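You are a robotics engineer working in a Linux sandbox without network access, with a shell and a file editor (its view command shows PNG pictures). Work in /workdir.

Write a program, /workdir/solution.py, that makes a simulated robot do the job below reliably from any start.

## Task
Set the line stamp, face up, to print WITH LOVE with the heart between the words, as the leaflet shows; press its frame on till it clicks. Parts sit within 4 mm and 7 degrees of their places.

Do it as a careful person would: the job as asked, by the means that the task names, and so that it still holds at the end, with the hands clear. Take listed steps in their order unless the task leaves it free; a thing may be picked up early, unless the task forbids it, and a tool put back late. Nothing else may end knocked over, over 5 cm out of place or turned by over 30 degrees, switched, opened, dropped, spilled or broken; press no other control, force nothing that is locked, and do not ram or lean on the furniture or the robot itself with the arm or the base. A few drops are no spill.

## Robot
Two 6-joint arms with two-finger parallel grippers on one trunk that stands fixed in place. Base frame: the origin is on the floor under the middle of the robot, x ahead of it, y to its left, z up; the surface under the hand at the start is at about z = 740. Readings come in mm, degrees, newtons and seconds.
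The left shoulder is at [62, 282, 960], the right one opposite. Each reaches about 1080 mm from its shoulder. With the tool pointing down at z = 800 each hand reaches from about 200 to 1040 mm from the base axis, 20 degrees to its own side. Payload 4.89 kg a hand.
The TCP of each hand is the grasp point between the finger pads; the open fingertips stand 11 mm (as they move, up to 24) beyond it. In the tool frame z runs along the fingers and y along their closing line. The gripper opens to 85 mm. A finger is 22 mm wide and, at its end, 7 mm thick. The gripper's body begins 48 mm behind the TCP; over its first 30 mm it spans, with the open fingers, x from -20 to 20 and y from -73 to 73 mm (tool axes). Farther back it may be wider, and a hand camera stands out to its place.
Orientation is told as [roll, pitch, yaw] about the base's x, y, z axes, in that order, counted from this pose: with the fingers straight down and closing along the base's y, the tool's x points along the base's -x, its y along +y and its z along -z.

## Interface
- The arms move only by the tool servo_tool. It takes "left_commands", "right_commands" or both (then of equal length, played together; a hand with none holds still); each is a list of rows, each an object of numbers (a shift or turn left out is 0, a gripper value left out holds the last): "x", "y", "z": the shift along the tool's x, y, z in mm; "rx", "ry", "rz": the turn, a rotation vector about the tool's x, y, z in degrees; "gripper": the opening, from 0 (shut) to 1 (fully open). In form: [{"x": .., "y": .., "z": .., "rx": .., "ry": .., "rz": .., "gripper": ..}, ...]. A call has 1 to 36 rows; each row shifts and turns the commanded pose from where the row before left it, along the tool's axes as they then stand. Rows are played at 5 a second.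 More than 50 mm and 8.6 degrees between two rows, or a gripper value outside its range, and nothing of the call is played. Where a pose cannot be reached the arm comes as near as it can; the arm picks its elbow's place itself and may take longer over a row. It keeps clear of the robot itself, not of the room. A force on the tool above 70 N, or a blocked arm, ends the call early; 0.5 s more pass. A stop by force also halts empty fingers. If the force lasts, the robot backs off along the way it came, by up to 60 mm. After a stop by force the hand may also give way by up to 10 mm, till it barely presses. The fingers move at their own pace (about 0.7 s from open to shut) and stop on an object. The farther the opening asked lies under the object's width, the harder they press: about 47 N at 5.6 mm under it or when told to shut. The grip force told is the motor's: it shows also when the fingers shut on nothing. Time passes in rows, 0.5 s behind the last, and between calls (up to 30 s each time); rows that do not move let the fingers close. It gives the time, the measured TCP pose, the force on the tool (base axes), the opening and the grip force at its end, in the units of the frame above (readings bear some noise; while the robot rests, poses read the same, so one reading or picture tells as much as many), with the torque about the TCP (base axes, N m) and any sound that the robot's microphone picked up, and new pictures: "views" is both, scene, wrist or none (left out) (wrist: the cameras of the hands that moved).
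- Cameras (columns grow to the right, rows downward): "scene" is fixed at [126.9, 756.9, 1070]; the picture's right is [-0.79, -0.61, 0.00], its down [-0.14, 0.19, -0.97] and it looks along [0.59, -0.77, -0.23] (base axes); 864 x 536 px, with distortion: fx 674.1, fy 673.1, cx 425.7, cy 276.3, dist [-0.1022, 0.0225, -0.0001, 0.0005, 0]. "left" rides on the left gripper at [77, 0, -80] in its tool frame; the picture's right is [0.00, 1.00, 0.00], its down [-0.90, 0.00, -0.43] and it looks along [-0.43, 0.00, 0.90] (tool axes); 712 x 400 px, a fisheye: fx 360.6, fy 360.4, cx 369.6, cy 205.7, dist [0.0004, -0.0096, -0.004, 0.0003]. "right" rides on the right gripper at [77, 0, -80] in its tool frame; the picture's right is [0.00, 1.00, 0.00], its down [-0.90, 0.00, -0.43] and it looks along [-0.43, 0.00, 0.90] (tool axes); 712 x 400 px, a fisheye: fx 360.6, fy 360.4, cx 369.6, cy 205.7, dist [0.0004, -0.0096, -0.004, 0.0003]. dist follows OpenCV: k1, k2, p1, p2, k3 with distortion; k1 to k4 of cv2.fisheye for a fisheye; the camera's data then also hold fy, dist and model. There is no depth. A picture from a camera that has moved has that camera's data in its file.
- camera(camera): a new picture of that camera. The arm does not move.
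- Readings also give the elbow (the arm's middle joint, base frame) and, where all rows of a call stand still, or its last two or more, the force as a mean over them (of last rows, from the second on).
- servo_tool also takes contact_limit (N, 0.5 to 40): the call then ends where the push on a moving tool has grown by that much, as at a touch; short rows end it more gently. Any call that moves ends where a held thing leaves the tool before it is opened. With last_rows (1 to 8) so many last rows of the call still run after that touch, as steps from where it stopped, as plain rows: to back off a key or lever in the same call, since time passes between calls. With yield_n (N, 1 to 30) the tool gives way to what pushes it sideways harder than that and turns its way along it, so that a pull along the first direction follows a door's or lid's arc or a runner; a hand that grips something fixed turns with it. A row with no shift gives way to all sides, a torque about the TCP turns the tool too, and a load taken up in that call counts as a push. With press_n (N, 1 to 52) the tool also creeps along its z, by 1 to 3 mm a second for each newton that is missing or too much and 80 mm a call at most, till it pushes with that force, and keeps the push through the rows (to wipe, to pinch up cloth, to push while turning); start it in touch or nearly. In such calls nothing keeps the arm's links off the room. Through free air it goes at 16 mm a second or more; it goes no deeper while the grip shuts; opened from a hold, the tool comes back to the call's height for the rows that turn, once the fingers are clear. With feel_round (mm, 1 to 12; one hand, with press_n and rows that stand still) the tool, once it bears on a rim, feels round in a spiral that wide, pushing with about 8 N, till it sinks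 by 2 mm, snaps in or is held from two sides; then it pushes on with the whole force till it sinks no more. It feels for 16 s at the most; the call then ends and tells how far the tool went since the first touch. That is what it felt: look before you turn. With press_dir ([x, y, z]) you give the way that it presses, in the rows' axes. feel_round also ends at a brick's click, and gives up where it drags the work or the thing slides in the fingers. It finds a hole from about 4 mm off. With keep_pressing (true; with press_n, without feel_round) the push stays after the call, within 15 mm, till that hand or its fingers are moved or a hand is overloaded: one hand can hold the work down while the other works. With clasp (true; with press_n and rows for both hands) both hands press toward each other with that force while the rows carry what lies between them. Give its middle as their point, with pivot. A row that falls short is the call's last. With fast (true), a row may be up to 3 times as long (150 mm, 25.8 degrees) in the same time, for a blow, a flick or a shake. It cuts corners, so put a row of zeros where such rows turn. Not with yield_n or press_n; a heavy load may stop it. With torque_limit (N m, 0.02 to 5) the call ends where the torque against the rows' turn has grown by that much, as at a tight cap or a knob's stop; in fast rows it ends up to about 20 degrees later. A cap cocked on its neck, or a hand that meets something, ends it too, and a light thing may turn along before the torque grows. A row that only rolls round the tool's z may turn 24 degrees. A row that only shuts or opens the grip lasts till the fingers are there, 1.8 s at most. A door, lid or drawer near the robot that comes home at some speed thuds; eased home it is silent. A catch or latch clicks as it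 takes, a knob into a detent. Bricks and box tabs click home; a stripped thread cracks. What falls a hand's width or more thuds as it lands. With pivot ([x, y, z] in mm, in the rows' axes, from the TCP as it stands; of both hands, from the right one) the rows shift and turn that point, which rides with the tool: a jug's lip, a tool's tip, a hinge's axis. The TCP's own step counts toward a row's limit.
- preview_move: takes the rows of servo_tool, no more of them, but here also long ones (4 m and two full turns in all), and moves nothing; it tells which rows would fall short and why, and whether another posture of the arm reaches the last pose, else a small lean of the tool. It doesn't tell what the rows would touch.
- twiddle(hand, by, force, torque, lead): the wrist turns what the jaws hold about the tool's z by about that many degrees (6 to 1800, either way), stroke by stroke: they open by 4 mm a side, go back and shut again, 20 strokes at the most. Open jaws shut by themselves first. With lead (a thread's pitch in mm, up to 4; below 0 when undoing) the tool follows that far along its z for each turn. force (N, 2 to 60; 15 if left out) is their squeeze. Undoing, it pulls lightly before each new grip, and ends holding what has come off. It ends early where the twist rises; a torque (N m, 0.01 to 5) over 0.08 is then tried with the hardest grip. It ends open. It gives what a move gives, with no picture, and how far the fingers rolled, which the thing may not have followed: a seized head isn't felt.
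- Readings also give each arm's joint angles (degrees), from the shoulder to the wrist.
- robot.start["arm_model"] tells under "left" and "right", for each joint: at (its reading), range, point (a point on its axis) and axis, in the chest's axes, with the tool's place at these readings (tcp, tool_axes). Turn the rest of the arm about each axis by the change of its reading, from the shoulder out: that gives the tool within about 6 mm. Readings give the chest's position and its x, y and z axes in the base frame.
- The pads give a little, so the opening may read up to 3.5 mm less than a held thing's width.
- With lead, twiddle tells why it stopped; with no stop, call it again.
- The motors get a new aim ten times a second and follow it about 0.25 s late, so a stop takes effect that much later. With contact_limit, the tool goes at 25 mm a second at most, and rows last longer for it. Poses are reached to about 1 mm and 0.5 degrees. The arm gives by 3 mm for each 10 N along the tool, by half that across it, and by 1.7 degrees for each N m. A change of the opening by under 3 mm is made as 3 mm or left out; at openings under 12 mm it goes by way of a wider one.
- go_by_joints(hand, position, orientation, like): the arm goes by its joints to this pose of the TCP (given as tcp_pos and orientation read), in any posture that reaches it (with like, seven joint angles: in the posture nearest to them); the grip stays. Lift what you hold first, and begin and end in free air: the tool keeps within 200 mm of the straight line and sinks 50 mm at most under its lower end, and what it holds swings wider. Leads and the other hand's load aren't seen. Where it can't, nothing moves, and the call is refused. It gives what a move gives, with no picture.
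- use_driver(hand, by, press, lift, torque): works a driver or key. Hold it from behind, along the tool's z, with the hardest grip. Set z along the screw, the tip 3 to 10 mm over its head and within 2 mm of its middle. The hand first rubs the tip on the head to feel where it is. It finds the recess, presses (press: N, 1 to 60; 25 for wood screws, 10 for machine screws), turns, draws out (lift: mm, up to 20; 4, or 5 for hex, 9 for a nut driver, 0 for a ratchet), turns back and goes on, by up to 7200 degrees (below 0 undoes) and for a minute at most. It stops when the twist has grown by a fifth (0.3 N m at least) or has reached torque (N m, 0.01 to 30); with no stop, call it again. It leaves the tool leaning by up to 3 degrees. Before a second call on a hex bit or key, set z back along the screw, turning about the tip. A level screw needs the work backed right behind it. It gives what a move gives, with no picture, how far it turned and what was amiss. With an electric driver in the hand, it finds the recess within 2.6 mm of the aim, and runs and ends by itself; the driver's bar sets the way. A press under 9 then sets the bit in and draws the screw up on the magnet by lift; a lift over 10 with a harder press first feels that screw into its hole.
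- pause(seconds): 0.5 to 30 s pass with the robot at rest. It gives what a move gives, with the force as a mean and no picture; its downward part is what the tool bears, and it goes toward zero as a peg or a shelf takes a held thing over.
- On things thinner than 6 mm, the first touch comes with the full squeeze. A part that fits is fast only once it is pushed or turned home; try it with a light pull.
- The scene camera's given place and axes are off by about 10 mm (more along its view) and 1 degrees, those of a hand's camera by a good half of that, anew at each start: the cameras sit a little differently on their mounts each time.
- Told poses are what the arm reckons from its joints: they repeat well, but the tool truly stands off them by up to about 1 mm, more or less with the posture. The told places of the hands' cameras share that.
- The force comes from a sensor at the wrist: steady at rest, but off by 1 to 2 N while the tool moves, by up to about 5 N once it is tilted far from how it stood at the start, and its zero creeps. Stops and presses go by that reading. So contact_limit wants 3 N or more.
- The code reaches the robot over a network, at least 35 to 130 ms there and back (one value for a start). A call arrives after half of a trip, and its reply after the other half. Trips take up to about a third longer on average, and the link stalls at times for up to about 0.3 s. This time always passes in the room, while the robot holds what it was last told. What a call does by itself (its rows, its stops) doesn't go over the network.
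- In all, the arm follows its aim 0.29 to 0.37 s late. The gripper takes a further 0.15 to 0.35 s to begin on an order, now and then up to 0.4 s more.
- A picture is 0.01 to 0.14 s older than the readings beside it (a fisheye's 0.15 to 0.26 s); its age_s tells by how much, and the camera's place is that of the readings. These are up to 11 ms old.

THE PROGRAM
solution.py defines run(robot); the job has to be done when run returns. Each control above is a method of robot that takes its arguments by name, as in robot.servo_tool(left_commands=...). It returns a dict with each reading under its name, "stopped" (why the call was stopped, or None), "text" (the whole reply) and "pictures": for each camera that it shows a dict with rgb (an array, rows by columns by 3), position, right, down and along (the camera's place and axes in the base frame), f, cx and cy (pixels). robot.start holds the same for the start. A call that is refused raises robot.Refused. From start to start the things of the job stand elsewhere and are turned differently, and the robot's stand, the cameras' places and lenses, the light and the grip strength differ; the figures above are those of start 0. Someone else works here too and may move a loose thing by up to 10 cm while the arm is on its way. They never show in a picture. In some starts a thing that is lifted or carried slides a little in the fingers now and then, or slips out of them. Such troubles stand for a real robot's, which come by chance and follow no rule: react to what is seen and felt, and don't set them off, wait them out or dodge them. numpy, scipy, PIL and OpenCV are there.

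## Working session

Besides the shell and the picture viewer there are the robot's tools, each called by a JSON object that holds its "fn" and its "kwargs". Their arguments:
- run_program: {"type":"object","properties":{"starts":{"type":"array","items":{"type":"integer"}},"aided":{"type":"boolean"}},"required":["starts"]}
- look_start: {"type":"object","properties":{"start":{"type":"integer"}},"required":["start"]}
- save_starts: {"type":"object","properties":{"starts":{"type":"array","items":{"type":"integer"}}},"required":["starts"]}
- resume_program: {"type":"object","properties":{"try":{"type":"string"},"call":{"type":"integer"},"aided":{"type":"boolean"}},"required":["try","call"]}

Start 0 reads:
t: 0.0
left_tcp_pos: [516.1, 292.0, 1059.1]
left_orientation: [0.0, 0.0, 0.0]
left_wrist_force: [0.0, 0.0, 0.0]
left_wrist_torque: [0.0, 0.0, 0.0]
left_opening: 85.2
left_grasp_force: 0.0
left_joint angles: [-0.8, -3.9, 0.0, 106.1, 102.3, 90.0, -0.8]
left_elbow: [30.8, 413.0, 1384.1]
right_tcp_pos: [538.7, -152.0, 1074.6]
right_orientation: [0.0, 0.1, 0.0]
right_wrist_force: [0.0, 0.0, 0.0]
right_wrist_torque: [0.0, 0.0, 0.0]
right_opening: 85.2
right_grasp_force: 0.0
right_joint angles: [15.1, 6.2, 0.0, 93.4, 99.6, 90.0, 15.1]
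right_elbow: [103.1, -401.0, 1383.1]
chest position: [0.2, -0.1, 959.9]
chest axes: [[1.0, 0.0, 0.0], [0.0, 1.0, 0.0], [0.0, 0.0, 1.0]]
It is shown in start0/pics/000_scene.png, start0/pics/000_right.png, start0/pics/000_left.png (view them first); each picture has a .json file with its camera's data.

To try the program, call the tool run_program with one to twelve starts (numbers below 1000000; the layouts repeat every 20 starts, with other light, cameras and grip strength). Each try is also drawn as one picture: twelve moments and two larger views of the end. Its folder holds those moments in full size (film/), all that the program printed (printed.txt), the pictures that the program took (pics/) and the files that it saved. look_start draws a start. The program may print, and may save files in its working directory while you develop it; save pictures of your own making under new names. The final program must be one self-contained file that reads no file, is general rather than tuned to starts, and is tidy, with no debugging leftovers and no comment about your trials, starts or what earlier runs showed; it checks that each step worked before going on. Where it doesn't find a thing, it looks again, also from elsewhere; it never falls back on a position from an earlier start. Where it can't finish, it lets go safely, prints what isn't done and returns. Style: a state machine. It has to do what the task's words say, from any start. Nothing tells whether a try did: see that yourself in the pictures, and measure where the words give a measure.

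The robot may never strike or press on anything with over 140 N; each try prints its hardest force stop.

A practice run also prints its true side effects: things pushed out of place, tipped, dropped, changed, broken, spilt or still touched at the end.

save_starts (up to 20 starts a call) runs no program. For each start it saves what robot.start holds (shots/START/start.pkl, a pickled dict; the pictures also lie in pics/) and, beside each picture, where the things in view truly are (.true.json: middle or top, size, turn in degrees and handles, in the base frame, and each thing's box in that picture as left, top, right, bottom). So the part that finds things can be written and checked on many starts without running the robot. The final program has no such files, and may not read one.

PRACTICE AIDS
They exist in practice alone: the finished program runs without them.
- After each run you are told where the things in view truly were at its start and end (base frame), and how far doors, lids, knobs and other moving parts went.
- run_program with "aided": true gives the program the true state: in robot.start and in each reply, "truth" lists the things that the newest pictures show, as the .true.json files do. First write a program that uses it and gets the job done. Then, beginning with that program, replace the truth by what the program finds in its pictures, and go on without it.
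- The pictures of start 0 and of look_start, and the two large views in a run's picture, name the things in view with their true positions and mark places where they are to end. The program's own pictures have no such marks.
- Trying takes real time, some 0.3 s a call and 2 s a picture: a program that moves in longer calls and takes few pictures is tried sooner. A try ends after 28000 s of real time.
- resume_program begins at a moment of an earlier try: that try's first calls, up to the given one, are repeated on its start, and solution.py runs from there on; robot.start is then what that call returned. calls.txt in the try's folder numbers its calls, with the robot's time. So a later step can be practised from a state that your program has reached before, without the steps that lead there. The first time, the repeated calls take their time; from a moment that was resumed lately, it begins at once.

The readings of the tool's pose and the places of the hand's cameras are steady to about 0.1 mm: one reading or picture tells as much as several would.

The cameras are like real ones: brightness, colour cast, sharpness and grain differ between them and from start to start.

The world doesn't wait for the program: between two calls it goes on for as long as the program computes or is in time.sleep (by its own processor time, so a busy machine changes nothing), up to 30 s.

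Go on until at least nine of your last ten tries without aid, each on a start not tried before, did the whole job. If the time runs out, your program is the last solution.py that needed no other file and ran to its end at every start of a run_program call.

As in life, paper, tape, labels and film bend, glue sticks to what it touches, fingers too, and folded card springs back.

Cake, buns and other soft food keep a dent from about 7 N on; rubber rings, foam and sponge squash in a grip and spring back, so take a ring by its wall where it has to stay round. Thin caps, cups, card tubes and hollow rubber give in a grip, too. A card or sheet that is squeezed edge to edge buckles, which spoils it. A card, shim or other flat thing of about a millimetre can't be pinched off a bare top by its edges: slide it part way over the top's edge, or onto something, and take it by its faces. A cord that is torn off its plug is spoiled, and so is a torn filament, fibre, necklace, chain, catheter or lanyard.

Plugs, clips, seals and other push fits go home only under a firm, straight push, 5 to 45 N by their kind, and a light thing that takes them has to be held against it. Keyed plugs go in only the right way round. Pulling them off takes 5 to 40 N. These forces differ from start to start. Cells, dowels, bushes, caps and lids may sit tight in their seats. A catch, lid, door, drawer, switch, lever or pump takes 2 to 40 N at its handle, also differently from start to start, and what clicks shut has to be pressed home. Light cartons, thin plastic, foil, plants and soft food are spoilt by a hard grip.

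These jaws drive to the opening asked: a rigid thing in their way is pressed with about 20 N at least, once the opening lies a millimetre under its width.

```bash
cd /workdir; ls -laR . | head -50; cat start0/pics/*.json; nproc; python3 -V
```

```text
.:
total 16
drwxr-xr-x  4 agent agent 4096 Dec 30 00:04 .
drwxr-xr-x 22 root  root  4096 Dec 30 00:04 ..
drwxr-xr-x  2 agent agent 4096 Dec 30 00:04 pics
drwxr-xr-x  3 agent agent 4096 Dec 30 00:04 start0

./pics:
total 8
drwxr-xr-x 2 agent agent 4096 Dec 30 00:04 .
drwxr-xr-x 4 agent agent 4096 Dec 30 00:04 ..

./start0:
total 12
drwxr-xr-x 3 agent agent 4096 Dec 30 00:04 .
drwxr-xr-x 4 agent agent 4096 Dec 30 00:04 ..
drwxr-xr-x 2 agent agent 4096 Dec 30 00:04 pics

./start0/pics:
total 1512
drwxr-xr-x 2 agent agent   4096 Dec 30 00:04 .
drwxr-xr-x 3 agent agent   4096 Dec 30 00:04 ..
-rw-r--r-- 1 agent agent    270 Jan  1  1970 000_left.json
-rw-r--r-- 1 agent agent 423478 Jan  1  1970 000_left.png
-rw-r--r-- 1 agent agent    271 Jan  1  1970 000_right.json
-rw-r--r-- 1 agent agent 428237 Jan  1  1970 000_right.png
-rw-r--r-- 1 agent agent    276 Jan  1  1970 000_scene.json
-rw-r--r-- 1 agent agent 669926 Jan  1  1970 000_scene.png
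{"position": [438.0, 292.6, 1139.7], "right": [0.0015, 1.0, -0.0008], "down": [0.9027, -0.001, 0.4304], "along": [0.4304, -0.0014, -0.9027], "f": 360.6, "cx": 369.6, "cy": 205.7, "fy": 360.4, "dist": [0.0004, -0.0096, -0.004, 0.0003], "model": "fisheye", "age_s": 0.171}{"position": [462.9, -152.0, 1154.8], "right": [0.0008, 1.0, -0.0008], "down": [0.9032, -0.0004, 0.4292], "along": [0.4292, -0.0011, -0.9032], "f": 360.6, "cx": 369.6, "cy": 205.7, "fy": 360.4, "dist": [0.0004, -0.0096, -0.004, 0.0003], "model": "fisheye", "age_s": 0.21}{"position": [126.9, 756.9, 1070.0], "right": [-0.7946, -0.6071, 0.0], "down": [-0.1416, 0.1854, -0.9724], "along": [0.5904, -0.7727, -0.2333], "f": 674.1, "cx": 425.7, "cy": 276.3, "fy": 673.1, "dist": [-0.1022, 0.0225, -0.0001, 0.0005, 0], "model": "radial", "age_s": 0.067}2
Python 3.13.15
```

View /workdir/start0/pics/000_scene.png

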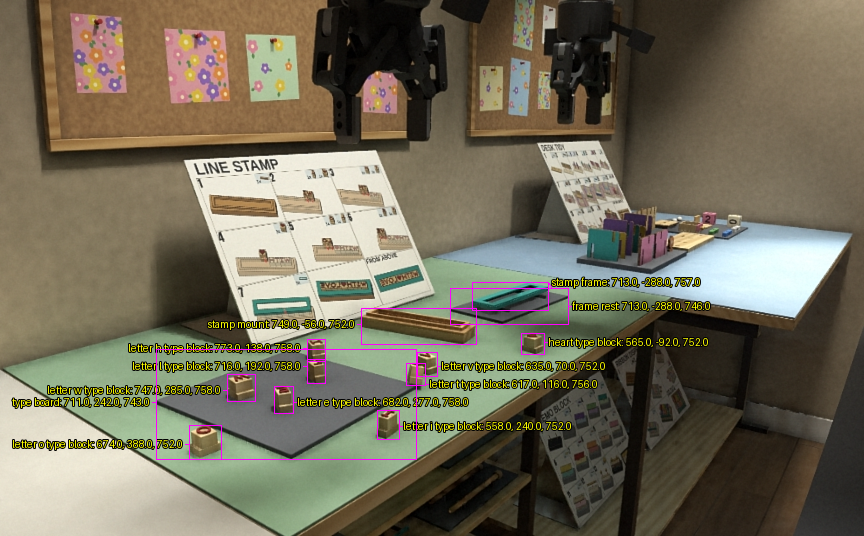

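View /workdir/start0/pics/000_right.png

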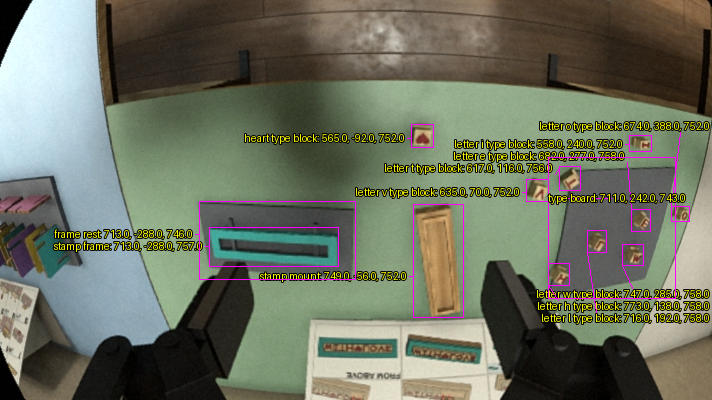

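View /workdir/start0/pics/000_left.png

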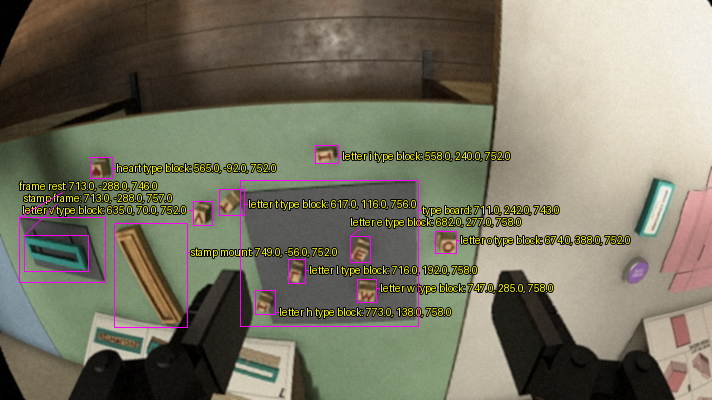

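{"fn": "save_starts", "kwargs": {"starts": [0,1,2,3,4,5,6,7,8,9,10,11,12,13,14,15,16,17,18,19]}}

```text
shots/0: start.pkl, pics/000_scene.true.json, pics/000_right.true.json, pics/000_left.true.json
shots/1: start.pkl, pics/000_scene.true.json, pics/000_right.true.json, pics/000_left.true.json
shots/2: start.pkl, pics/000_scene.true.json, pics/000_right.true.json, pics/000_left.true.json
shots/3: start.pkl, pics/000_scene.true.json, pics/000_right.true.json, pics/000_left.true.json
shots/4: start.pkl, pics/000_scene.true.json, pics/000_right.true.json, pics/000_left.true.json
shots/5: start.pkl, pics/000_scene.true.json, pics/000_right.true.json, pics/000_left.true.json
shots/6: start.pkl, pics/000_scene.true.json, pics/000_right.true.json, pics/000_left.true.json
shots/7: start.pkl, pics/000_scene.true.json, pics/000_right.true.json, pics/000_left.true.json
shots/8: start.pkl, pics/000_scene.true.json, pics/000_right.true.json, pics/000_left.true.json
shots/9: start.pkl, pics/000_scene.true.json, pics/000_right.true.json, pics/000_left.true.json
shots/10: start.pkl, pics/000_scene.true.json, pics/000_right.true.json, pics/000_left.true.json
shots/11: start.pkl, pics/000_scene.true.json, pics/000_right.true.json, pics/000_left.true.json
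shots/12: start.pkl, pics/000_scene.true.json, pics/000_right.true.json, pics/000_left.true.json
shots/13: start.pkl, pics/000_scene.true.json, pics/000_right.true.json, pics/000_left.true.json
shots/14: start.pkl, pics/000_scene.true.json, pics/000_right.true.json, pics/000_left.true.json
shots/15: start.pkl, pics/000_scene.true.json, pics/000_right.true.json, pics/000_left.true.json
shots/16: start.pkl, pics/000_scene.true.json, pics/000_right.true.json, pics/000_left.true.json
shots/17: start.pkl, pics/000_scene.true.json, pics/000_right.true.json, pics/000_left.true.json
shots/18: start.pkl, pics/000_scene.true.json, pics/000_right.true.json, pics/000_left.true.json
shots/19: start.pkl, pics/000_scene.true.json, pics/000_right.true.json, pics/000_left.true.json
```

```bash
cd /workdir; ls -R shots | head -40; cat shots/0/pics/*.true.json | head -c 9000
```

```text
shots:
0
1
10
11
12
13
14
15
16
17
18
19
2
3
4
5
6
7
8
9

shots/0:
pics
start.pkl

shots/0/pics:
000_left.json
000_left.png
000_left.true.json
000_right.json
000_right.png
000_right.true.json
000_scene.json
000_scene.png
000_scene.true.json

shots/1:
pics
start.pkl
{"time_s": 0.0, "things": [{"name": "stamp mount", "centre": [749.0, -56.0, 752.0], "size": [179.0, 46.0, 24.0], "yaw": 11.0, "tilt": 0, "foot_top_z": [740.0, 764.0], "box": [114, 223, 187, 327]}, {"name": "letter w type block", "centre": [747.0, 285.0, 758.0], "size": [22.0, 25.0, 24.0], "yaw": 79.0, "tilt": 0, "foot_top_z": [746.0, 770.0], "box": [357, 279, 376, 302]}, {"name": "letter i type block", "centre": [558.0, 240.0, 752.0], "size": [12.0, 25.0, 24.0], "yaw": 7.0, "tilt": 0, "foot_top_z": [740.0, 764.0], "box": [315, 145, 338, 163]}, {"name": "letter t type block", "centre": [617.0, 116.0, 756.0], "size": [16.0, 25.0, 24.0], "yaw": -137.0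, "tilt": 18, "foot_top_z": [740.0, 772.0], "box": [219, 189, 244, 215]}, {"name": "letter h type block", "centre": [773.0, 138.0, 758.0], "size": [18.0, 25.0, 24.0], "yaw": 65.0, "tilt": 0, "foot_top_z": [746.0, 770.0], "box": [255, 290, 275, 314]}, {"name": "heart type block", "centre": [565.0, -92.0, 752.0], "size": [20.0, 25.0, 24.0], "yaw": -94.0, "tilt": 0, "foot_top_z": [740.0, 764.0], "box": [90, 157, 112, 178]}, {"name": "letter l type block", "centre": [716.0, 192.0, 758.0], "size": [14.0, 25.0, 24.0], "yaw": -110.0, "tilt": 0, "foot_top_z": [746.0, 770.0], "box": [288, 259, 305, 283]}, {"name": "letter o type block", "centre": [674.0, 388.0, 752.0], "size": [19.0, 25.0, 24.0], "yaw": -3.0, "tilt": 0, "foot_top_z": [740.0, 764.0], "box": [435, 231, 456, 253]}, {"name": "letter v type block", "centre": [635.0, 70.0, 752.0], "size": [17.0, 25.0, 24.0], "yaw": -103.0, "tilt": 0, "foot_top_z": [740.0, 764.0], "box": [193, 201, 212, 225]}, {"name": "letter e type block", "centre": [682.0, 277.0, 758.0], "size": [15.0, 25.0, 24.0], "yaw": -117.0, "tilt": 0, "foot_top_z": [746.0, 770.0], "box": [350, 236, 370, 262]}, {"name": "stamp frame", "centre": [713.0, -288.0, 757.0], "size": [179.0, 46.0, 9.0], "yaw": -93.0, "tilt": 0, "foot_top_z": [753.0, 762.0], "box": [24, 235, 88, 271]}, {"name": "type board", "centre": [711.0, 242.0, 743.0], "size": [220.0, 220.0, 6.0], "yaw": -86.0, "tilt": 0, "foot_top_z": [740.0, 746.0], "box": [240, 180, 418, 326]}, {"name": "frame rest", "centre": [713.0, -288.0, 746.0], "size": [220.0, 110.0, 13.0], "yaw": -93.0, "tilt": 0, "foot_top_z": [740.0, 753.0], "box": [19, 217, 105, 282]}]}{"time_s": 0.0, "things": [{"name": "stamp mount", "centre": [749.0, -56.0, 752.0], "size": [179.0, 46.0, 24.0], "yaw": 11.0, "tilt": 0, "foot_top_z": [740.0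, 764.0], "box": [413, 204, 463, 317]}, {"name": "letter w type block", "centre": [747.0, 285.0, 758.0], "size": [22.0, 25.0, 24.0], "yaw": 79.0, "tilt": 0, "foot_top_z": [746.0, 770.0], "box": [622, 244, 643, 265]}, {"name": "letter i type block", "centre": [558.0, 240.0, 752.0], "size": [12.0, 25.0, 24.0], "yaw": 7.0, "tilt": 0, "foot_top_z": [740.0, 764.0], "box": [629, 135, 651, 151]}, {"name": "letter t type block", "centre": [617.0, 116.0, 756.0], "size": [16.0, 25.0, 24.0], "yaw": -137.0, "tilt": 18, "foot_top_z": [740.0, 772.0], "box": [559, 166, 580, 190]}, {"name": "letter h type block", "centre": [773.0, 138.0, 758.0], "size": [18.0, 25.0, 24.0], "yaw": 65.0, "tilt": 0, "foot_top_z": [746.0, 770.0], "box": [548, 263, 569, 285]}, {"name": "heart type block", "centre": [565.0, -92.0, 752.0], "size": [20.0, 25.0, 24.0], "yaw": -94.0, "tilt": 0, "foot_top_z": [740.0, 764.0], "box": [411, 124, 433, 147]}, {"name": "letter l type block", "centre": [716.0, 192.0, 758.0], "size": [14.0, 25.0, 24.0], "yaw": -110.0, "tilt": 0, "foot_top_z": [746.0, 770.0], "box": [587, 230, 606, 252]}, {"name": "letter o type block", "centre": [674.0, 388.0, 752.0], "size": [19.0, 25.0, 24.0], "yaw": -3.0, "tilt": 0, "foot_top_z": [740.0, 764.0], "box": [671, 206, 689, 221]}, {"name": "letter v type block", "centre": [635.0, 70.0, 752.0], "size": [17.0, 25.0, 24.0], "yaw": -103.0, "tilt": 0, "foot_top_z": [740.0, 764.0], "box": [526, 179, 548, 201]}, {"name": "letter e type block", "centre": [682.0, 277.0, 758.0], "size": [15.0, 25.0, 24.0], "yaw": -117.0, "tilt": 0, "foot_top_z": [746.0, 770.0], "box": [631, 209, 650, 231]}, {"name": "stamp frame", "centre": [713.0, -288.0, 757.0], "size": [179.0, 46.0, 9.0], "yaw": -93.0, "tilt": 0, "foot_top_z": [753.0, 762.0], "box": [209, 227, 338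, 266]}, {"name": "type board", "centre": [711.0, 242.0, 743.0], "size": [220.0, 220.0, 6.0], "yaw": -86.0, "tilt": 0, "foot_top_z": [740.0, 746.0], "box": [548, 157, 675, 298]}, {"name": "frame rest", "centre": [713.0, -288.0, 746.0], "size": [220.0, 110.0, 13.0], "yaw": -93.0, "tilt": 0, "foot_top_z": [740.0, 753.0], "box": [199, 201, 355, 279]}]}{"time_s": 0.0, "things": [{"name": "stamp mount", "centre": [749.0, -56.0, 752.0], "size": [179.0, 46.0, 24.0], "yaw": 11.0, "tilt": 0, "foot_top_z": [740.0, 764.0], "box": [361, 308, 476, 344]}, {"name": "letter w type block", "centre": [747.0, 285.0, 758.0], "size": [22.0, 25.0, 24.0], "yaw": 79.0, "tilt": 0, "foot_top_z": [746.0, 770.0], "box": [227, 374, 255, 401]}, {"name": "letter i type block", "centre": [558.0, 240.0, 752.0], "size": [12.0, 25.0, 24.0], "yaw": 7.0, "tilt": 0, "foot_top_z": [740.0, 764.0], "box": [377, 410, 399, 439]}, {"name": "letter t type block", "centre": [617.0, 116.0, 756.0], "size": [16.0, 25.0, 24.0], "yaw": -137.0, "tilt": 18, "foot_top_z": [740.0, 772.0], "box": [406, 363, 425, 385]}, {"name": "letter h type block", "centre": [773.0, 138.0, 758.0], "size": [18.0, 25.0, 24.0], "yaw": 65.0, "tilt": 0, "foot_top_z": [746.0, 770.0], "box": [307, 339, 325, 361]}, {"name": "heart type block", "centre": [565.0, -92.0, 752.0], "size": [20.0, 25.0, 24.0], "yaw": -94.0, "tilt": 0, "foot_top_z": [740.0, 764.0], "box": [521, 333, 544, 354]}, {"name": "letter l type block", "centre": [716.0, 192.0, 758.0], "size": [14.0, 25.0, 24.0], "yaw": -110.0, "tilt": 0, "foot_top_z": [746.0, 770.0], "box": [307, 359, 325, 383]}, {"name": "letter o type block", "centre": [674.0, 388.0, 752.0], "size": [19.0, 25.0, 24.0], "yaw": -3.0, "tilt": 0, "foot_top_z": [740.0, 764.0], "box": [189, 425, 221, 459]}, {"name": "letter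 v type block", "centre": [635.0, 70.0, 752.0], "size": [17.0, 25.0, 24.0], "yaw": -103.0, "tilt": 0, "foot_top_z": [740.0, 764.0], "box": [417, 352, 437, 376]}, {"name": "letter e type block", "centre": [682.0, 277.0, 758.0], "size": [15.0, 25.0, 24.0], "yaw": -117.0, "tilt": 0, "foot_top_z": [746.0, 770.0], "box": [274, 386, 293, 413]}, {"name": "stamp frame", "centre": [713.0, -288.0, 757.0], "size": [179.0, 46.0, 9.0], "yaw": -93.0, "tilt": 0, "foot_top_z": [753.0, 762.0], "box": [472, 282, 548, 310]}, {"name": "type board", "centre": [711.0, 242.0, 743.0], "size": [220.0, 220.0, 6.0], "yaw": -86.0, "tilt": 0, "foot_top_z": [740.0, 746.0], "box": [156, 349, 416, 459]}, {"name": "frame rest", "centre": [713.0, -288.0, 746.0], "size": [220.0, 110.0, 13.0], "yaw": -93.0, "tilt": 0, "foot_top_z": [740.0, 753.0], "box": [450, 288, 568, 324]}]}
```

```bash
cd /workdir; python3 -c "
import json,pickle
for s in range(20):
    th={}
    for c in ['scene','left','right']:
        for t in json.load(open(f'shots/{s}/pics/000_{c}.true.json'))['things']:
            th[t['name']]=t
    st=pickle.load(open(f'shots/{s}/start.pkl','rb'))
    print('---',s,st['left_tcp_pos'],st['right_tcp_pos'],st['chest position'] if 'chest position' in st else '')
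    print('; '.join(f\"{n.replace(' type block','').replace('letter ','')} {[int(x) for x in t['centre']]} {int(t['yaw'])}\"+(f\" TILT{t['tilt']}\" if t['tilt'] else '')+(f' {t[\"size\"]}' if 'type block' not in n or s<2 else '') for n,t in th.items()))
st=pickle.load(open(f'shots/0/start.pkl','rb'))
for k,v in st.items():
    if k!='pictures': print(k,v)
print({k:(v if k!='rgb' else v.shape) for k,v in st['pictures']['left'].items()})
"
```

```text
--- 0 [516.1, 292.0, 1059.1] [538.7, -152.0, 1074.6] [0.2, -0.1, 959.9]
stamp mount [749, -56, 752] 11 [179.0, 46.0, 24.0]; w [747, 285, 758] 79 [22.0, 25.0, 24.0]; i [558, 240, 752] 7 [12.0, 25.0, 24.0]; t [617, 116, 756] -137 TILT18 [16.0, 25.0, 24.0]; h [773, 138, 758] 65 [18.0, 25.0, 24.0]; heart [565, -92, 752] -94 [20.0, 25.0, 24.0]; l [716, 192, 758] -110 [14.0, 25.0, 24.0]; o [674, 388, 752] -3 [19.0, 25.0, 24.0]; v [635, 70, 752] -103 [17.0, 25.0, 24.0]; e [682, 277, 758] -117 [15.0, 25.0, 24.0]; stamp frame [713, -288, 757] -93 [179.0, 46.0, 9.0]; type board [711, 242, 743] -86 [220.0, 220.0, 6.0]; frame rest [713, -288, 746] -93 [220.0, 110.0, 13.0]
--- 1 [601.6, 319.2, 982.9] [611.3, -147.8, 1036.1] [0.0, -0.2, 960.2]
stamp mount [723, -57, 752] 91 [179.0, 46.0, 24.0]; w [695, 284, 758] -141 [22.0, 25.0, 24.0]; i [665, 397, 752] -91 [12.0, 25.0, 24.0]; t [588, -17, 752] -113 [16.0, 25.0, 24.0]; h [496, 352, 752] -29 [18.0, 25.0, 24.0]; heart [654, 32, 752] -90 [20.0, 25.0, 24.0]; l [671, 211, 758] -102 [14.0, 25.0, 24.0]; o [742, 370, 755] -29 TILT15 [19.0, 25.0, 24.0]; v [559, 88, 752] -8 [17.0, 25.0, 24.0]; e [621, 206, 758] 63 [15.0, 25.0, 24.0]; stamp frame [665, -369, 757] -118 [179.0, 46.0, 9.0]; type board [645, 247, 743] -90 [220.0, 220.0, 6.0]; frame rest [665, -369, 746] -118 [220.0, 110.0, 13.0]; line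 stamp leaflet [905, 18, 873] -90 [420.0, 193.0, 265.0]
--- 2 [730.2, 308.5, 991.0] [697.7, -319.3, 996.4] [0.1, -0.1, 959.8]
stamp mount [631, -66, 752] -31 [179.0, 46.0, 24.0]; w [688, 229, 758] -5; i [563, 39, 752] -64; t [730, 78, 752] -77; h [499, 347, 752] 91; heart [570, 391, 752] 5; l [626, 270, 758] 79; o [735, 34, 752] -74; v [637, 51, 752] 23; e [645, 315, 758] -90; stamp frame [614, -298, 757] -121 [179.0, 46.0, 9.0]; frame rest [614, -298, 746] -121 [220.0, 110.0, 13.0]; type board [645, 247, 743] -90 [220.0, 220.0, 6.0]; line stamp leaflet [909, -76, 873] -88 [420.0, 193.0, 265.0]
--- 3 [530.4, 182.4, 1055.0] [603.2, -288.3, 1083.2] [0.1, -0.1, 960.0]
stamp mount [692, -26, 752] -88 [179.0, 46.0, 24.0]; w [622, 276, 758] -125; i [566, -50, 752] -76; t [527, 227, 756] 138 TILT20; h [665, 109, 752] 146; heart [509, -59, 752] -152; l [688, 235, 758] -22; o [579, 15, 752] 51; v [778, 165, 748] 33 TILT90; e [703, 314, 758] 115; stamp frame [695, -369, 757] -90 [179.0, 46.0, 9.0]; type board [645, 247, 743] -90 [220.0, 220.0, 6.0]; frame rest [695, -369, 746] -90 [220.0, 110.0, 13.0]; line stamp leaflet [903, -64, 873] -86 [420.0, 193.0, 265.0]
--- 4 [624.6, 486.1, 1043.7] [625.7, -146.1, 1024.2] [-0.1, 0.1, 960.0]
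stamp mount [702, 107, 752] 32 [179.0, 46.0, 24.0]; w [695, 298, 758] -8; i [723, 212, 752] -179; t [800, 348, 758] -92; h [558, 450, 752] -124; heart [597, 492, 752] 102; l [743, 318, 758] 77; o [827, 401, 758] -127; v [573, 275, 752] -92; e [665, 369, 758] -14; stamp frame [668, -230, 757] -108 [179.0, 46.0, 9.0]; frame rest [668, -230, 746] -108 [220.0, 110.0, 13.0]; type board [722, 369, 743] -82 [220.0, 220.0, 6.0]; line stamp leaflet [924, -3, 873] -87 [420.0, 193.0, 265.0]
--- 5 [579.2, 333.7, 1065.3] [535.7, -166.5, 999.5] [0.1, -0.1, 959.9]
stamp mount [659, -118, 752] 89 [179.0, 46.0, 24.0]; w [597, 133, 758] 2; i [752, 275, 758] 11; t [832, 338, 752] -144; h [497, 286, 752] 136; heart [491, 337, 752] -93; l [609, 176, 758] -180; o [741, 5, 752] 71; v [628, 36, 752] 98; e [689, 232, 758] -76; stamp frame [593, -388, 757] -104 [179.0, 46.0, 9.0]; frame rest [593, -388, 746] -104 [220.0, 110.0, 13.0]; type board [645, 197, 743] -90 [220.0, 220.0, 6.0]; line stamp leaflet [874, -114, 873] -92 [420.0, 193.0, 265.0]
--- 6 [544.6, 505.5, 1085.5] [558.1, -57.0, 1068.2] [-0.1, 0.1, 960.1]
stamp mount [612, -4, 752] 170 [179.0, 46.0, 24.0]; w [644, 279, 758] -62; i [534, 71, 752] 155; t [662, 133, 752] 33; h [756, 484, 752] 164; heart [877, 412, 752] -136; l [595, 279, 758] 90; o [489, 496, 752] 147; v [601, 490, 752] -94; e [604, 392, 758] 165; stamp frame [549, -219, 757] -89 [179.0, 46.0, 9.0]; frame rest [549, -219, 746] -89 [220.0, 110.0, 13.0]; line stamp leaflet [842, -14, 873] -92 [420.0, 193.0, 265.0]; type board [595, 347, 743] -90 [220.0, 220.0, 6.0]
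--- 7 [674.3, 177.7, 1029.7] [599.4, -370.0, 1038.3] [0.0, 0.1, 960.2]
stamp mount [800, -170, 752] 70 [179.0, 46.0, 24.0]; w [692, 236, 758] 94; i [706, -45, 752] -161; t [647, 296, 758] -45; h [820, -1, 752] 131; heart [743, 52, 752] 26; l [793, 171, 758] 115; o [681, -161, 752] -136; v [681, 339, 752] 108; e [775, 252, 758] 18; stamp frame [738, -426, 757] -70 [179.0, 46.0, 9.0]; type board [745, 197, 743] -90 [220.0, 220.0, 6.0]; frame rest [738, -426, 746] -70 [220.0, 110.0, 13.0]
--- 8 [608.9, 244.7, 1066.8] [589.1, -266.5, 1082.6] [0.0, 0.0, 960.0]
stamp mount [619, -179, 752] -72 [179.0, 46.0, 24.0]; w [647, 103, 758] 80; i [503, -58, 752] -30; t [539, -251, 752] 165; h [445, 216, 752] -168; heart [842, 109, 752] 87; l [610, 168, 758] -144; o [675, -56, 752] -12; v [602, 316, 752] 140; e [655, 160, 758] 117; stamp frame [639, -437, 757] -116 [179.0, 46.0, 9.0]; type board [595, 147, 743] -90 [220.0, 220.0, 6.0]; frame rest [639, -437, 746] -116 [220.0, 110.0, 13.0]; line stamp leaflet [864, -147, 873] -90 [420.0, 193.0, 265.0]
--- 9 [571.1, 315.5, 1082.7] [518.7, -212.2, 1048.4] [-0.0, -0.1, 959.9]
stamp mount [772, -18, 752] -90 [179.0, 46.0, 24.0]; w [745, 247, 758] -90; i [606, 227, 752] -55; t [662, 16, 752] -84; h [691, 70, 752] -20; heart [923, 336, 752] 158; l [745, 179, 758] 90; o [970, 179, 752] -86; v [595, 113, 752] -44; e [745, 315, 758] -90; stamp frame [704, -335, 757] -79 [179.0, 46.0, 9.0]; frame rest [704, -335, 746] -79 [220.0, 110.0, 13.0]; type board [745, 247, 743] -90 [220.0, 220.0, 6.0]
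--- 10 [645.7, 211.7, 1029.1] [647.7, -271.5, 1039.6] [-0.1, -0.0, 959.9]
stamp mount [719, -150, 752] 88 [179.0, 46.0, 24.0]; w [739, 249, 758] -160; i [859, 139, 752] -29; t [614, 8, 752] -126; h [807, 322, 749] 23 TILT90; heart [797, -31, 752] 3; l [676, 226, 758] -29; o [597, -86, 752] 64; v [710, 51, 752] -88; e [649, 152, 758] -177; stamp frame [724, -409, 757] -101 [179.0, 46.0, 9.0]; type board [687, 205, 743] -85 [220.0, 220.0, 6.0]; frame rest [724, -409, 746] -101 [220.0, 110.0, 13.0]; line stamp leaflet [928, -110, 873] -89 [420.0, 193.0, 265.0]
--- 11 [587.6, 285.4, 1002.8] [656.7, -236.2, 1074.1] [-0.0, -0.2, 959.9]
stamp mount [604, -48, 752] 123 [179.0, 46.0, 24.0]; w [646, 235, 758] -115; i [786, 197, 752] 114; t [440, 27, 752] -51; h [563, 388, 752] 53; heart [499, -109, 752] 149; l [543, 233, 758] 73; o [512, 92, 752] 127; v [824, 242, 752] -116; e [611, 298, 758] 124; stamp frame [562, -378, 757] -94 [179.0, 46.0, 9.0]; type board [595, 247, 743] -90 [220.0, 220.0, 6.0]; line stamp leaflet [812, -96, 873] -90 [420.0, 193.0, 265.0]; frame rest [562, -378, 746] -94 [220.0, 110.0, 13.0]
--- 12 [650.0, 409.8, 1009.4] [646.3, -240.8, 1085.9] [0.0, -0.0, 960.1]
stamp mount [743, -31, 752] -179 [179.0, 46.0, 24.0]; w [756, 231, 758] -54; i [730, 31, 752] -61; t [773, 64, 752] 172; h [599, 318, 752] 129; heart [688, 46, 752] 9; l [802, 178, 758] 144; o [594, 208, 752] -79; v [588, 267, 752] -149; e [738, 287, 758] 19; stamp frame [695, -349, 757] -58 [179.0, 46.0, 9.0]; type board [745, 247, 743] -90 [220.0, 220.0, 6.0]; frame rest [695, -349, 746] -58 [220.0, 110.0, 13.0]
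--- 13 [600.6, 245.4, 1007.2] [681.5, -374.8, 1031.2] [-0.0, 0.0, 960.0]
stamp mount [703, -208, 752] 24 [179.0, 46.0, 24.0]; w [712, 164, 758] 35; i [850, 219, 752] 54; t [799, 267, 756] 15 TILT18; h [727, -8, 752] 68; heart [607, 167, 758] -122; l [711, 97, 758] 11; o [543, -99, 752] -3; v [919, 139, 752] 104; e [695, 215, 758] -90; stamp frame [735, -427, 757] -60 [179.0, 46.0, 9.0]; frame rest [735, -427, 746] -60 [220.0, 110.0, 13.0]; type board [695, 147, 743] -90 [220.0, 220.0, 6.0]; line stamp leaflet [959, -211, 873] -88 [420.0, 193.0, 265.0]
--- 14 [520.5, 208.5, 1046.3] [599.7, -264.6, 1031.6] [0.0, 0.0, 960.1]
stamp mount [677, -33, 752] -19 [179.0, 46.0, 24.0]; w [669, 238, 758] -54; i [773, 210, 746] -15 TILT90; t [869, 304, 752] -152; h [865, 348, 752] -112; heart [596, -210, 752] 136; l [645, 179, 758] 90; o [548, 5, 752] -127; v [754, 66, 752] -83; e [627, 281, 758] -61; stamp frame [686, -368, 757] -92 [179.0, 46.0, 9.0]; frame rest [686, -368, 746] -92 [220.0, 110.0, 13.0]; type board [645, 247, 743] -90 [220.0, 220.0, 6.0]; line stamp leaflet [902, -50, 873] -90 [420.0, 193.0, 265.0]
--- 15 [674.4, 309.2, 1034.3] [644.7, -270.9, 1076.2] [-0.1, 0.1, 960.0]
stamp mount [574, -77, 752] 64 [179.0, 46.0, 24.0]; w [566, 281, 758] 59; i [611, 173, 758] 148; t [760, 283, 752] -110; h [737, 168, 752] 67; heart [544, 107, 752] -68; l [610, 232, 758] -176; o [452, 380, 752] 0; v [844, 231, 752] -74; e [620, 289, 758] 8; stamp frame [594, -331, 757] -66 [179.0, 46.0, 9.0]; type board [591, 257, 743] -91 [220.0, 220.0, 6.0]; frame rest [594, -331, 746] -66 [220.0, 110.0, 13.0]; line stamp leaflet [813, -92, 873] -88 [420.0, 193.0, 265.0]
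--- 16 [568.6, 269.4, 985.3] [600.7, -263.4, 1087.6] [0.0, 0.0, 960.0]
stamp mount [727, -133, 752] 17 [179.0, 46.0, 24.0]; w [735, 91, 758] 7; i [583, 140, 752] 33; t [915, 87, 752] 58; h [792, 278, 749] 121 TILT90; heart [791, -244, 752] 117; l [731, 206, 758] 77; o [624, 239, 755] 114 TILT22; v [1012, 156, 752] 23; e [801, 179, 758] -102; stamp frame [737, -486, 757] -61 [179.0, 46.0, 9.0]; type board [745, 147, 743] -90 [220.0, 220.0, 6.0]; frame rest [737, -486, 746] -61 [220.0, 110.0, 13.0]
--- 17 [541.0, 147.2, 1048.2] [603.2, -303.2, 1070.9] [-0.1, -0.1, 960.0]
stamp mount [719, -78, 752] -93 [179.0, 46.0, 24.0]; w [691, 173, 758] -171; i [715, 54, 752] -47; t [836, 235, 752] -16; h [839, 159, 752] 80; heart [817, 48, 752] 16; l [733, 209, 758] -91; o [612, 95, 758] 80; v [796, -156, 752] -49; e [641, 255, 758] -2; stamp frame [703, -447, 757] -94 [179.0, 46.0, 9.0]; type board [693, 200, 743] -91 [220.0, 220.0, 6.0]; frame rest [703, -447, 746] -94 [220.0, 110.0, 13.0]
--- 18 [527.6, 420.0, 1086.4] [622.6, -118.2, 1039.9] [0.1, -0.0, 960.1]
stamp mount [637, 10, 752] 142 [179.0, 46.0, 24.0]; w [615, 322, 758] 135; i [617, 434, 752] 167; t [458, 50, 752] -93; h [580, 144, 752] 79; heart [521, 107, 752] 103; l [596, 279, 758] 51; o [652, 144, 752] -137; v [440, 443, 752] 91; e [609, 367, 758] -90; stamp frame [637, -286, 757] -94 [179.0, 46.0, 9.0]; line stamp leaflet [862, -27, 873] -91 [420.0, 193.0, 265.0]; frame rest [637, -286, 746] -94 [220.0, 110.0, 13.0]; type board [609, 299, 743] -90 [220.0, 220.0, 6.0]
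--- 19 [613.8, 272.9, 998.2] [559.5, -202.4, 1029.7] [-0.1, 0.0, 959.9]
stamp mount [599, -80, 752] 14 [179.0, 46.0, 24.0]; w [585, 195, 758] -164; i [481, 68, 752] 80; t [508, 35, 752] 79; h [697, 62, 752] 159; heart [759, 334, 752] 53; l [612, 150, 758] 92; o [603, -5, 752] 170; v [554, 309, 758] -172; e [595, 260, 758] -28; stamp frame [593, -416, 757] -99 [179.0, 46.0, 9.0]; type board [610, 218, 743] -88 [220.0, 220.0, 6.0]; frame rest [593, -416, 746] -99 [220.0, 110.0, 13.0]; line stamp leaflet [852, -90, 873] -89 [420.0, 193.0, 265.0]
stopped None
text t: 0.0
left_tcp_pos: [516.1, 292.0, 1059.1]
left_orientation: [0.0, 0.0, 0.0]
left_wrist_force: [0.0, 0.0, 0.0]
left_wrist_torque: [0.0, 0.0, 0.0]
left_opening: 85.2
left_grasp_force: 0.0
left_joint angles: [-0.8, -3.9, 0.0, 106.1, 102.3, 90.0, -0.8]
left_elbow: [30.8, 413.0, 1384.1]
right_tcp_pos: [538.7, -152.0, 1074.6]
right_orientation: [0.0, 0.1, 0.0]
right_wrist_force: [0.0, 0.0, 0.0]
right_wrist_torque: [0.0, 0.0, 0.0]
right_opening: 85.2
right_grasp_force: 0.0
right_joint angles: [15.1, 6.2, 0.0, 93.4, 99.6, 90.0, 15.1]
right_elbow: [103.1, -401.0, 1383.1]
chest position: [0.2, -0.1, 959.9]
chest axes: [[1.0, 0.0, 0.0], [0.0, 1.0, 0.0], [0.0, 0.0, 1.0]]
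t 0.0
left_tcp_pos [516.1, 292.0, 1059.1]
left_orientation [0.0, 0.0, 0.0]
left_wrist_force [0.0, 0.0, 0.0]
left_wrist_torque [0.0, 0.0, 0.0]
left_opening 85.2
left_grasp_force 0.0
left_joint angles [-0.8, -3.9, 0.0, 106.1, 102.3, 90.0, -0.8]
left_elbow [30.8, 413.0, 1384.1]
right_tcp_pos [538.7, -152.0, 1074.6]
right_orientation [0.0, 0.1, 0.0]
right_wrist_force [0.0, 0.0, 0.0]
right_wrist_torque [0.0, 0.0, 0.0]
right_opening 85.2
right_grasp_force 0.0
right_joint angles [15.1, 6.2, 0.0, 93.4, 99.6, 90.0, 15.1]
right_elbow [103.1, -401.0, 1383.1]
chest position [0.2, -0.1, 959.9]
chest axes [[1.0, 0.0, 0.0], [0.0, 1.0, 0.0], [0.0, 0.0, 1.0]]
arm_model {'left': {'at': [-0.78, -3.89, 0.0, 106.12, 102.26, 89.96, -0.81], 'range': [[-170.0, 170.0], [-95.0, 112.0], [0.0, 0.0], [2.0, 164.0], [-66.0, 273.0], [-170.0, 170.0], [-175.0, 175.0]], 'point': [[60.0, 420.0, 0.0], [61.9, 282.0, 0.0], [61.9, 282.0, 0.0], [31.3, 412.6, 424.0], [414.3, 417.9, 341.0], [416.1, 290.9, 341.0], [516.1, 292.2, 241.0]], 'axis': [[0.0, 0.0, -1.0], [-0.0137, 0.9999, 0.0], [0.0, 0.0, 0.0], [-0.0137, 0.9999, 0.0], [0.0137, -0.9999, 0.0], [0.9999, 0.0137, 0.0004], [-0.0004, 0.0008, 1.0]], 'slides': [False, False, False, False, False, False, False], 'tcp': [516.2, 292.0, 99.0], 'tool_axes': [[-1.0, 0.0004, -0.0004], [0.0004, 1.0, -0.0008], [0.0004, -0.0008, -1.0]]}, 'right': {'at': [15.09, 6.2, 0.0, 93.43, 99.56, 90.01, 15.07], 'range': [[-170.0, 170.0], [-95.0, 112.0], [0.0, 0.0], [2.0, 164.0], [-66.0, 273.0], [-170.0, 170.0], [-175.0, 175.0]], 'point': [[60.0, -420.0, 0.0], [24.1, -286.8, 0.0], [24.1, -286.8, 0.0], [102.5, -401.3, 422.5], [475.6, -300.7, 356.9], [442.6, -178.0, 356.9], [539.0, -152.1, 256.8]], 'axis': [[0.0, 0.0, 1.0], [-0.2604, 0.9655, 0.0], [0.0, 0.0, 0.0], [-0.2604, 0.9655, 0.0],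 [0.2604, -0.9655, 0.0], [-0.9655, -0.2604, 0.0014], [-0.0013, -0.0006, -1.0]], 'slides': [False, False, False, False, False, False, False], 'tcp': [538.8, -152.2, 114.7], 'tool_axes': [[-1.0, -0.0004, 0.0013], [-0.0004, 1.0, -0.0006], [-0.0013, -0.0006, -1.0]]}}
{'position': array([ 438. ,  292.6, 1139.7]), 'right': array([ 1.5e-03,  1.0e+00, -8.0e-04]), 'down': array([ 0.9027, -0.001 ,  0.4304]), 'along': array([ 0.4304, -0.0014, -0.9027]), 'f': 360.6, 'cx': 369.6, 'cy': 205.7, 'fy': 360.4, 'dist': array([ 0.0004, -0.0096, -0.004 ,  0.0003]), 'model': 'fisheye', 'age_s': 0.171, 'rgb': (400, 712, 3)}
```

```bash
cd /workdir; mkdir -p w; python3 -c "
import cv2
im=cv2.imread('shots/0/pics/000_scene.png')
cv2.imwrite('w/a.png',cv2.resize(im[140:360,170:470],None,fx=4,fy=4,interpolation=cv2.INTER_CUBIC))
import numpy as np
ims=[cv2.resize(cv2.imread(f'shots/{s}/pics/000_scene.png'),None,fx=.55,fy=.55,interpolation=cv2.INTER_AREA) for s in range(20)]
cv2.imwrite('w/b.png',np.vstack([np.hstack(ims[i*4:i*4+4]) for i in range(5)]))
"
```

```text
(no output)
```

View /workdir/w/a.png

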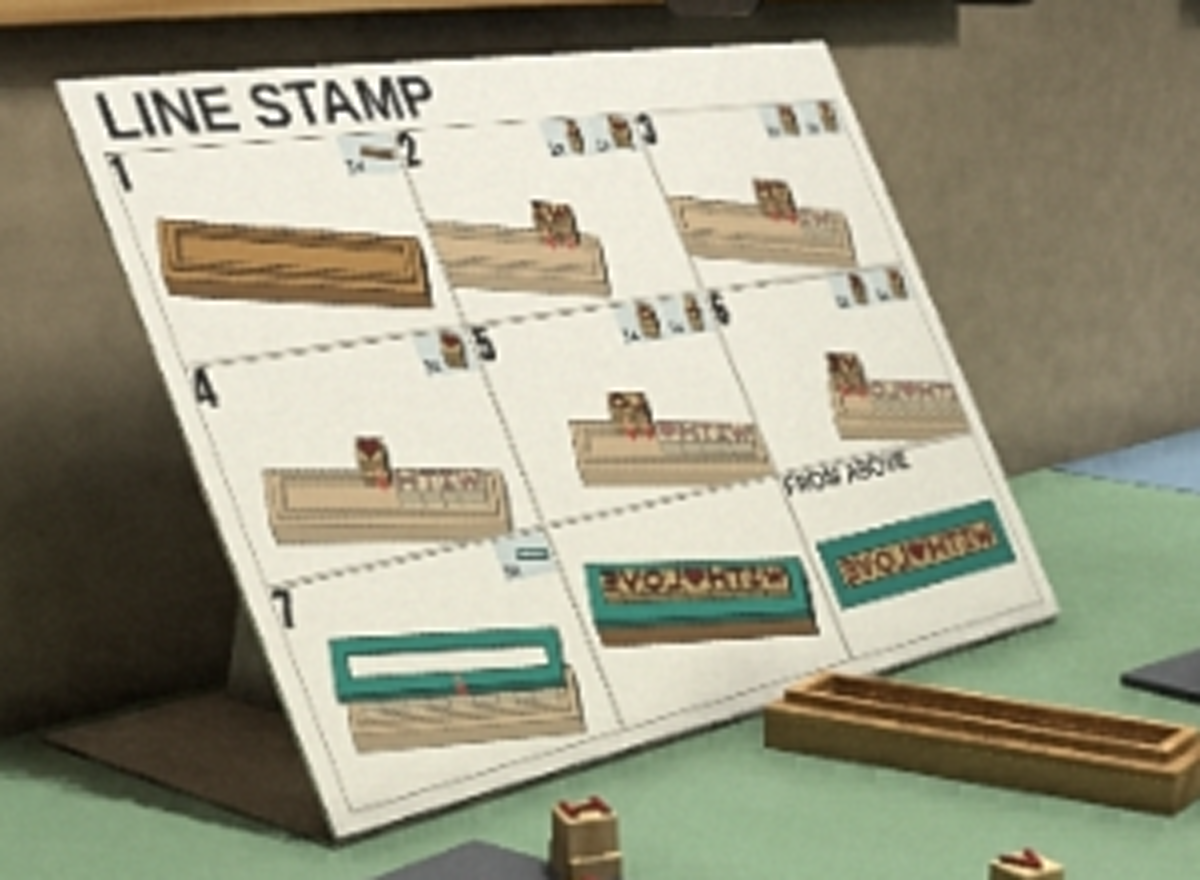

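View /workdir/w/b.png

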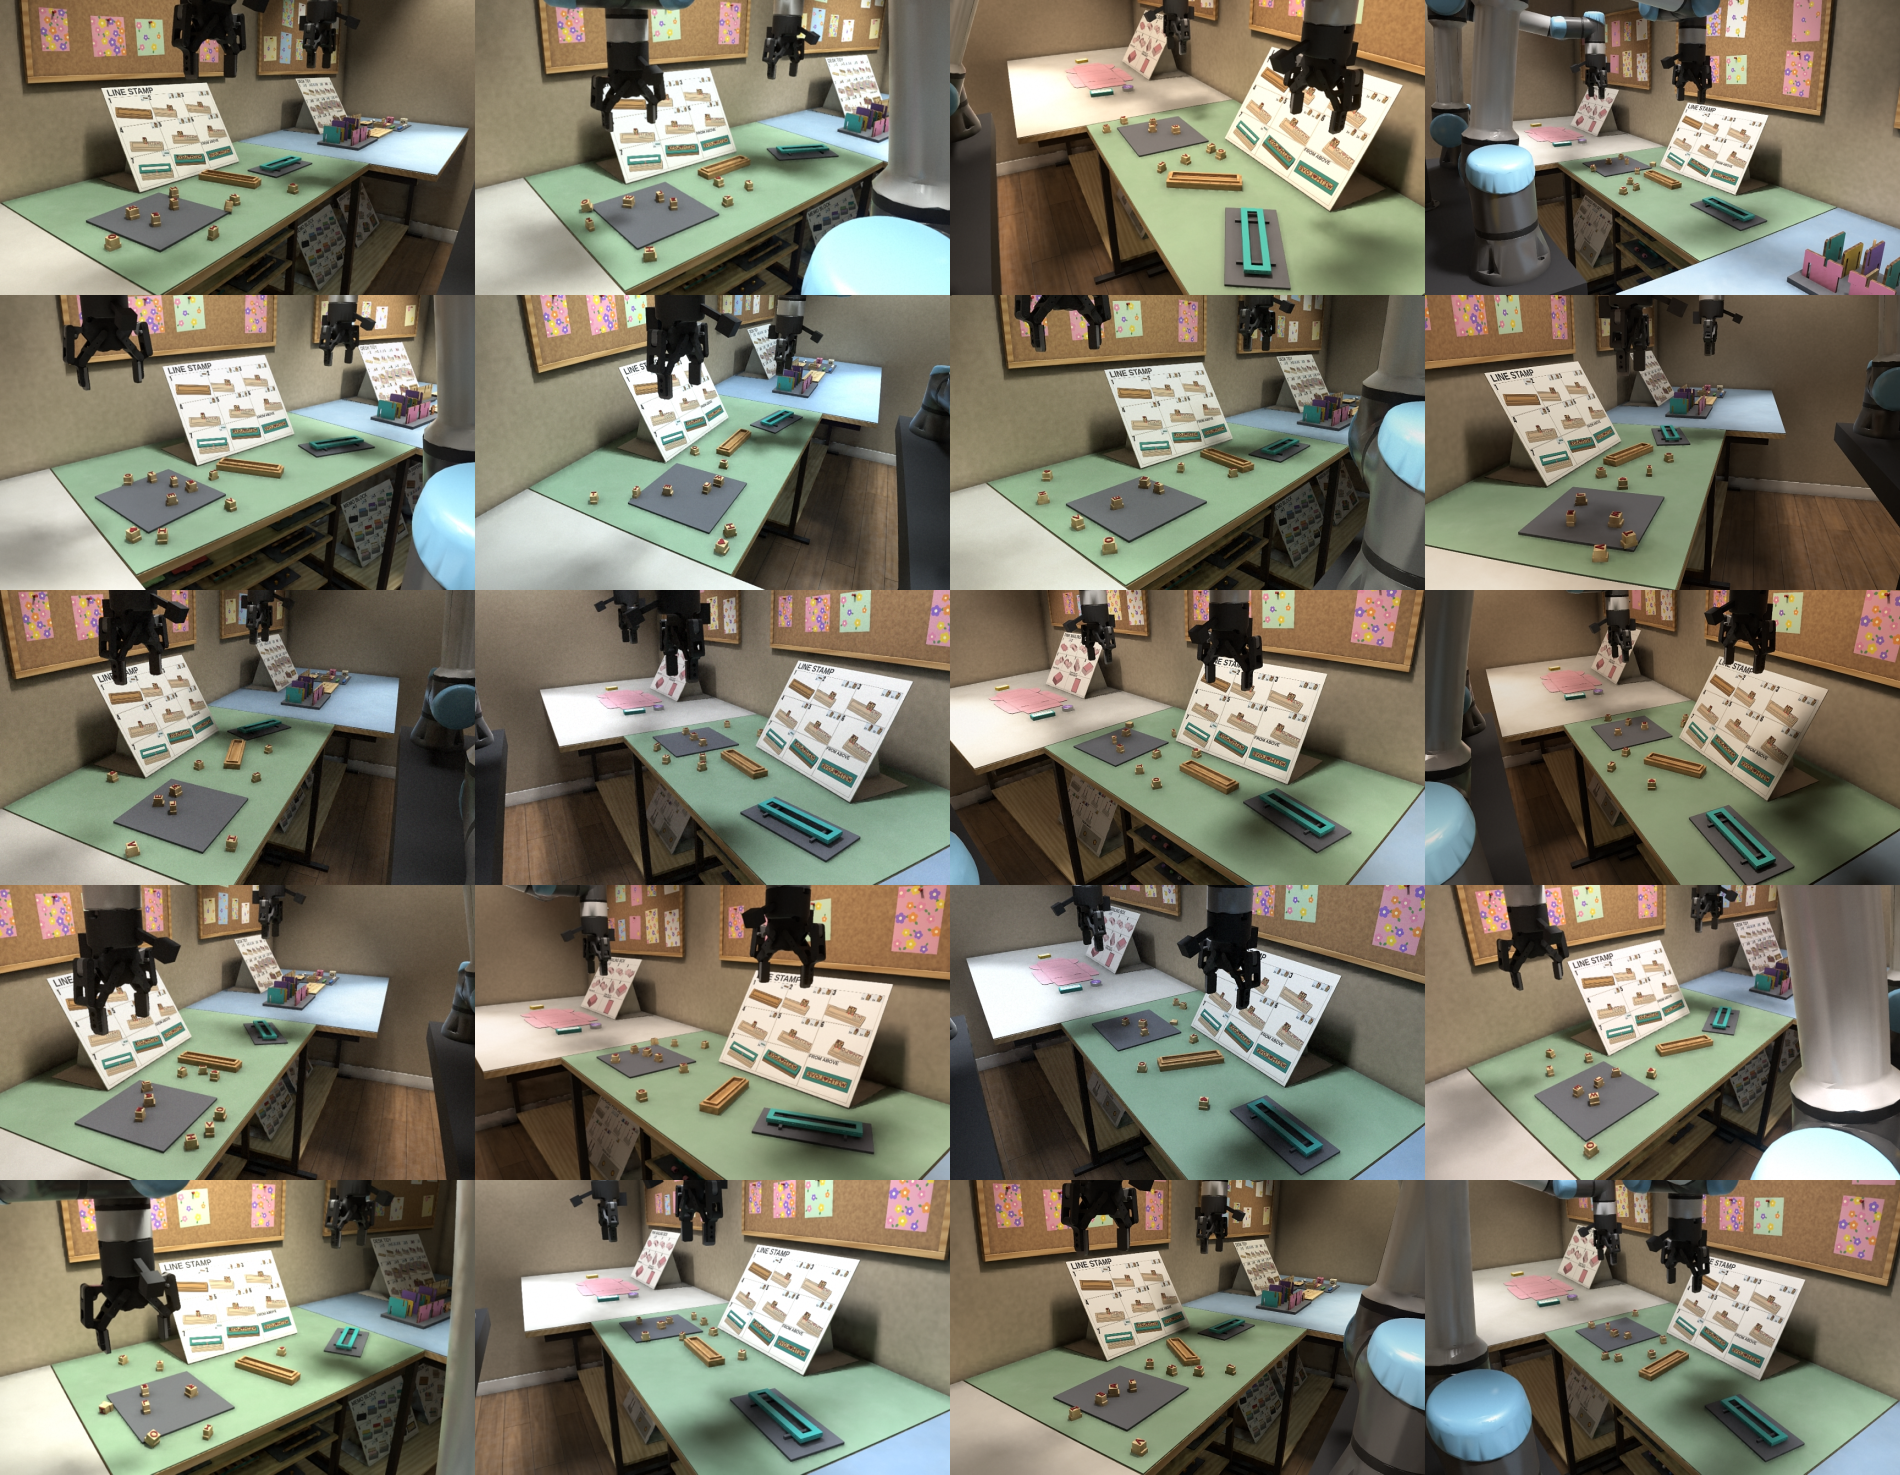

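{"fn": "look_start", "kwargs": {"start": 3}}

```text
t: 0.0
left_tcp_pos: [530.4, 182.4, 1055.0]
left_orientation: [-0.2, 0.0, 0.0]
left_wrist_force: [0.0, 0.0, 0.0]
left_wrist_torque: [0.0, 0.0, 0.0]
left_opening: 85.3
left_grasp_force: 0.1
left_joint angles: [12.0, 3.6, 0.0, 99.2, 103.0, 89.8, 12.0]
left_elbow: [84.9, 408.2, 1383.9]
right_tcp_pos: [603.2, -288.3, 1083.2]
right_orientation: [0.0, 0.0, 0.0]
right_wrist_force: [0.0, 0.0, 0.0]
right_wrist_torque: [0.0, 0.0, 0.0]
right_opening: 85.3
right_grasp_force: 0.2
right_joint angles: [-0.3, 7.4, 0.0, 90.8, 98.2, 90.0, -0.3]
right_elbow: [115.2, -413.2, 1381.0]
chest position: [0.1, -0.1, 960.0]
chest axes: [[1.0, 0.0, 0.0], [0.0, 1.0, 0.0], [0.0, 0.0, 1.0]]
pictures: runs/002_start3/pics/000_scene.png, runs/002_start3/pics/000_right.png, runs/002_start3/pics/000_left.png
```

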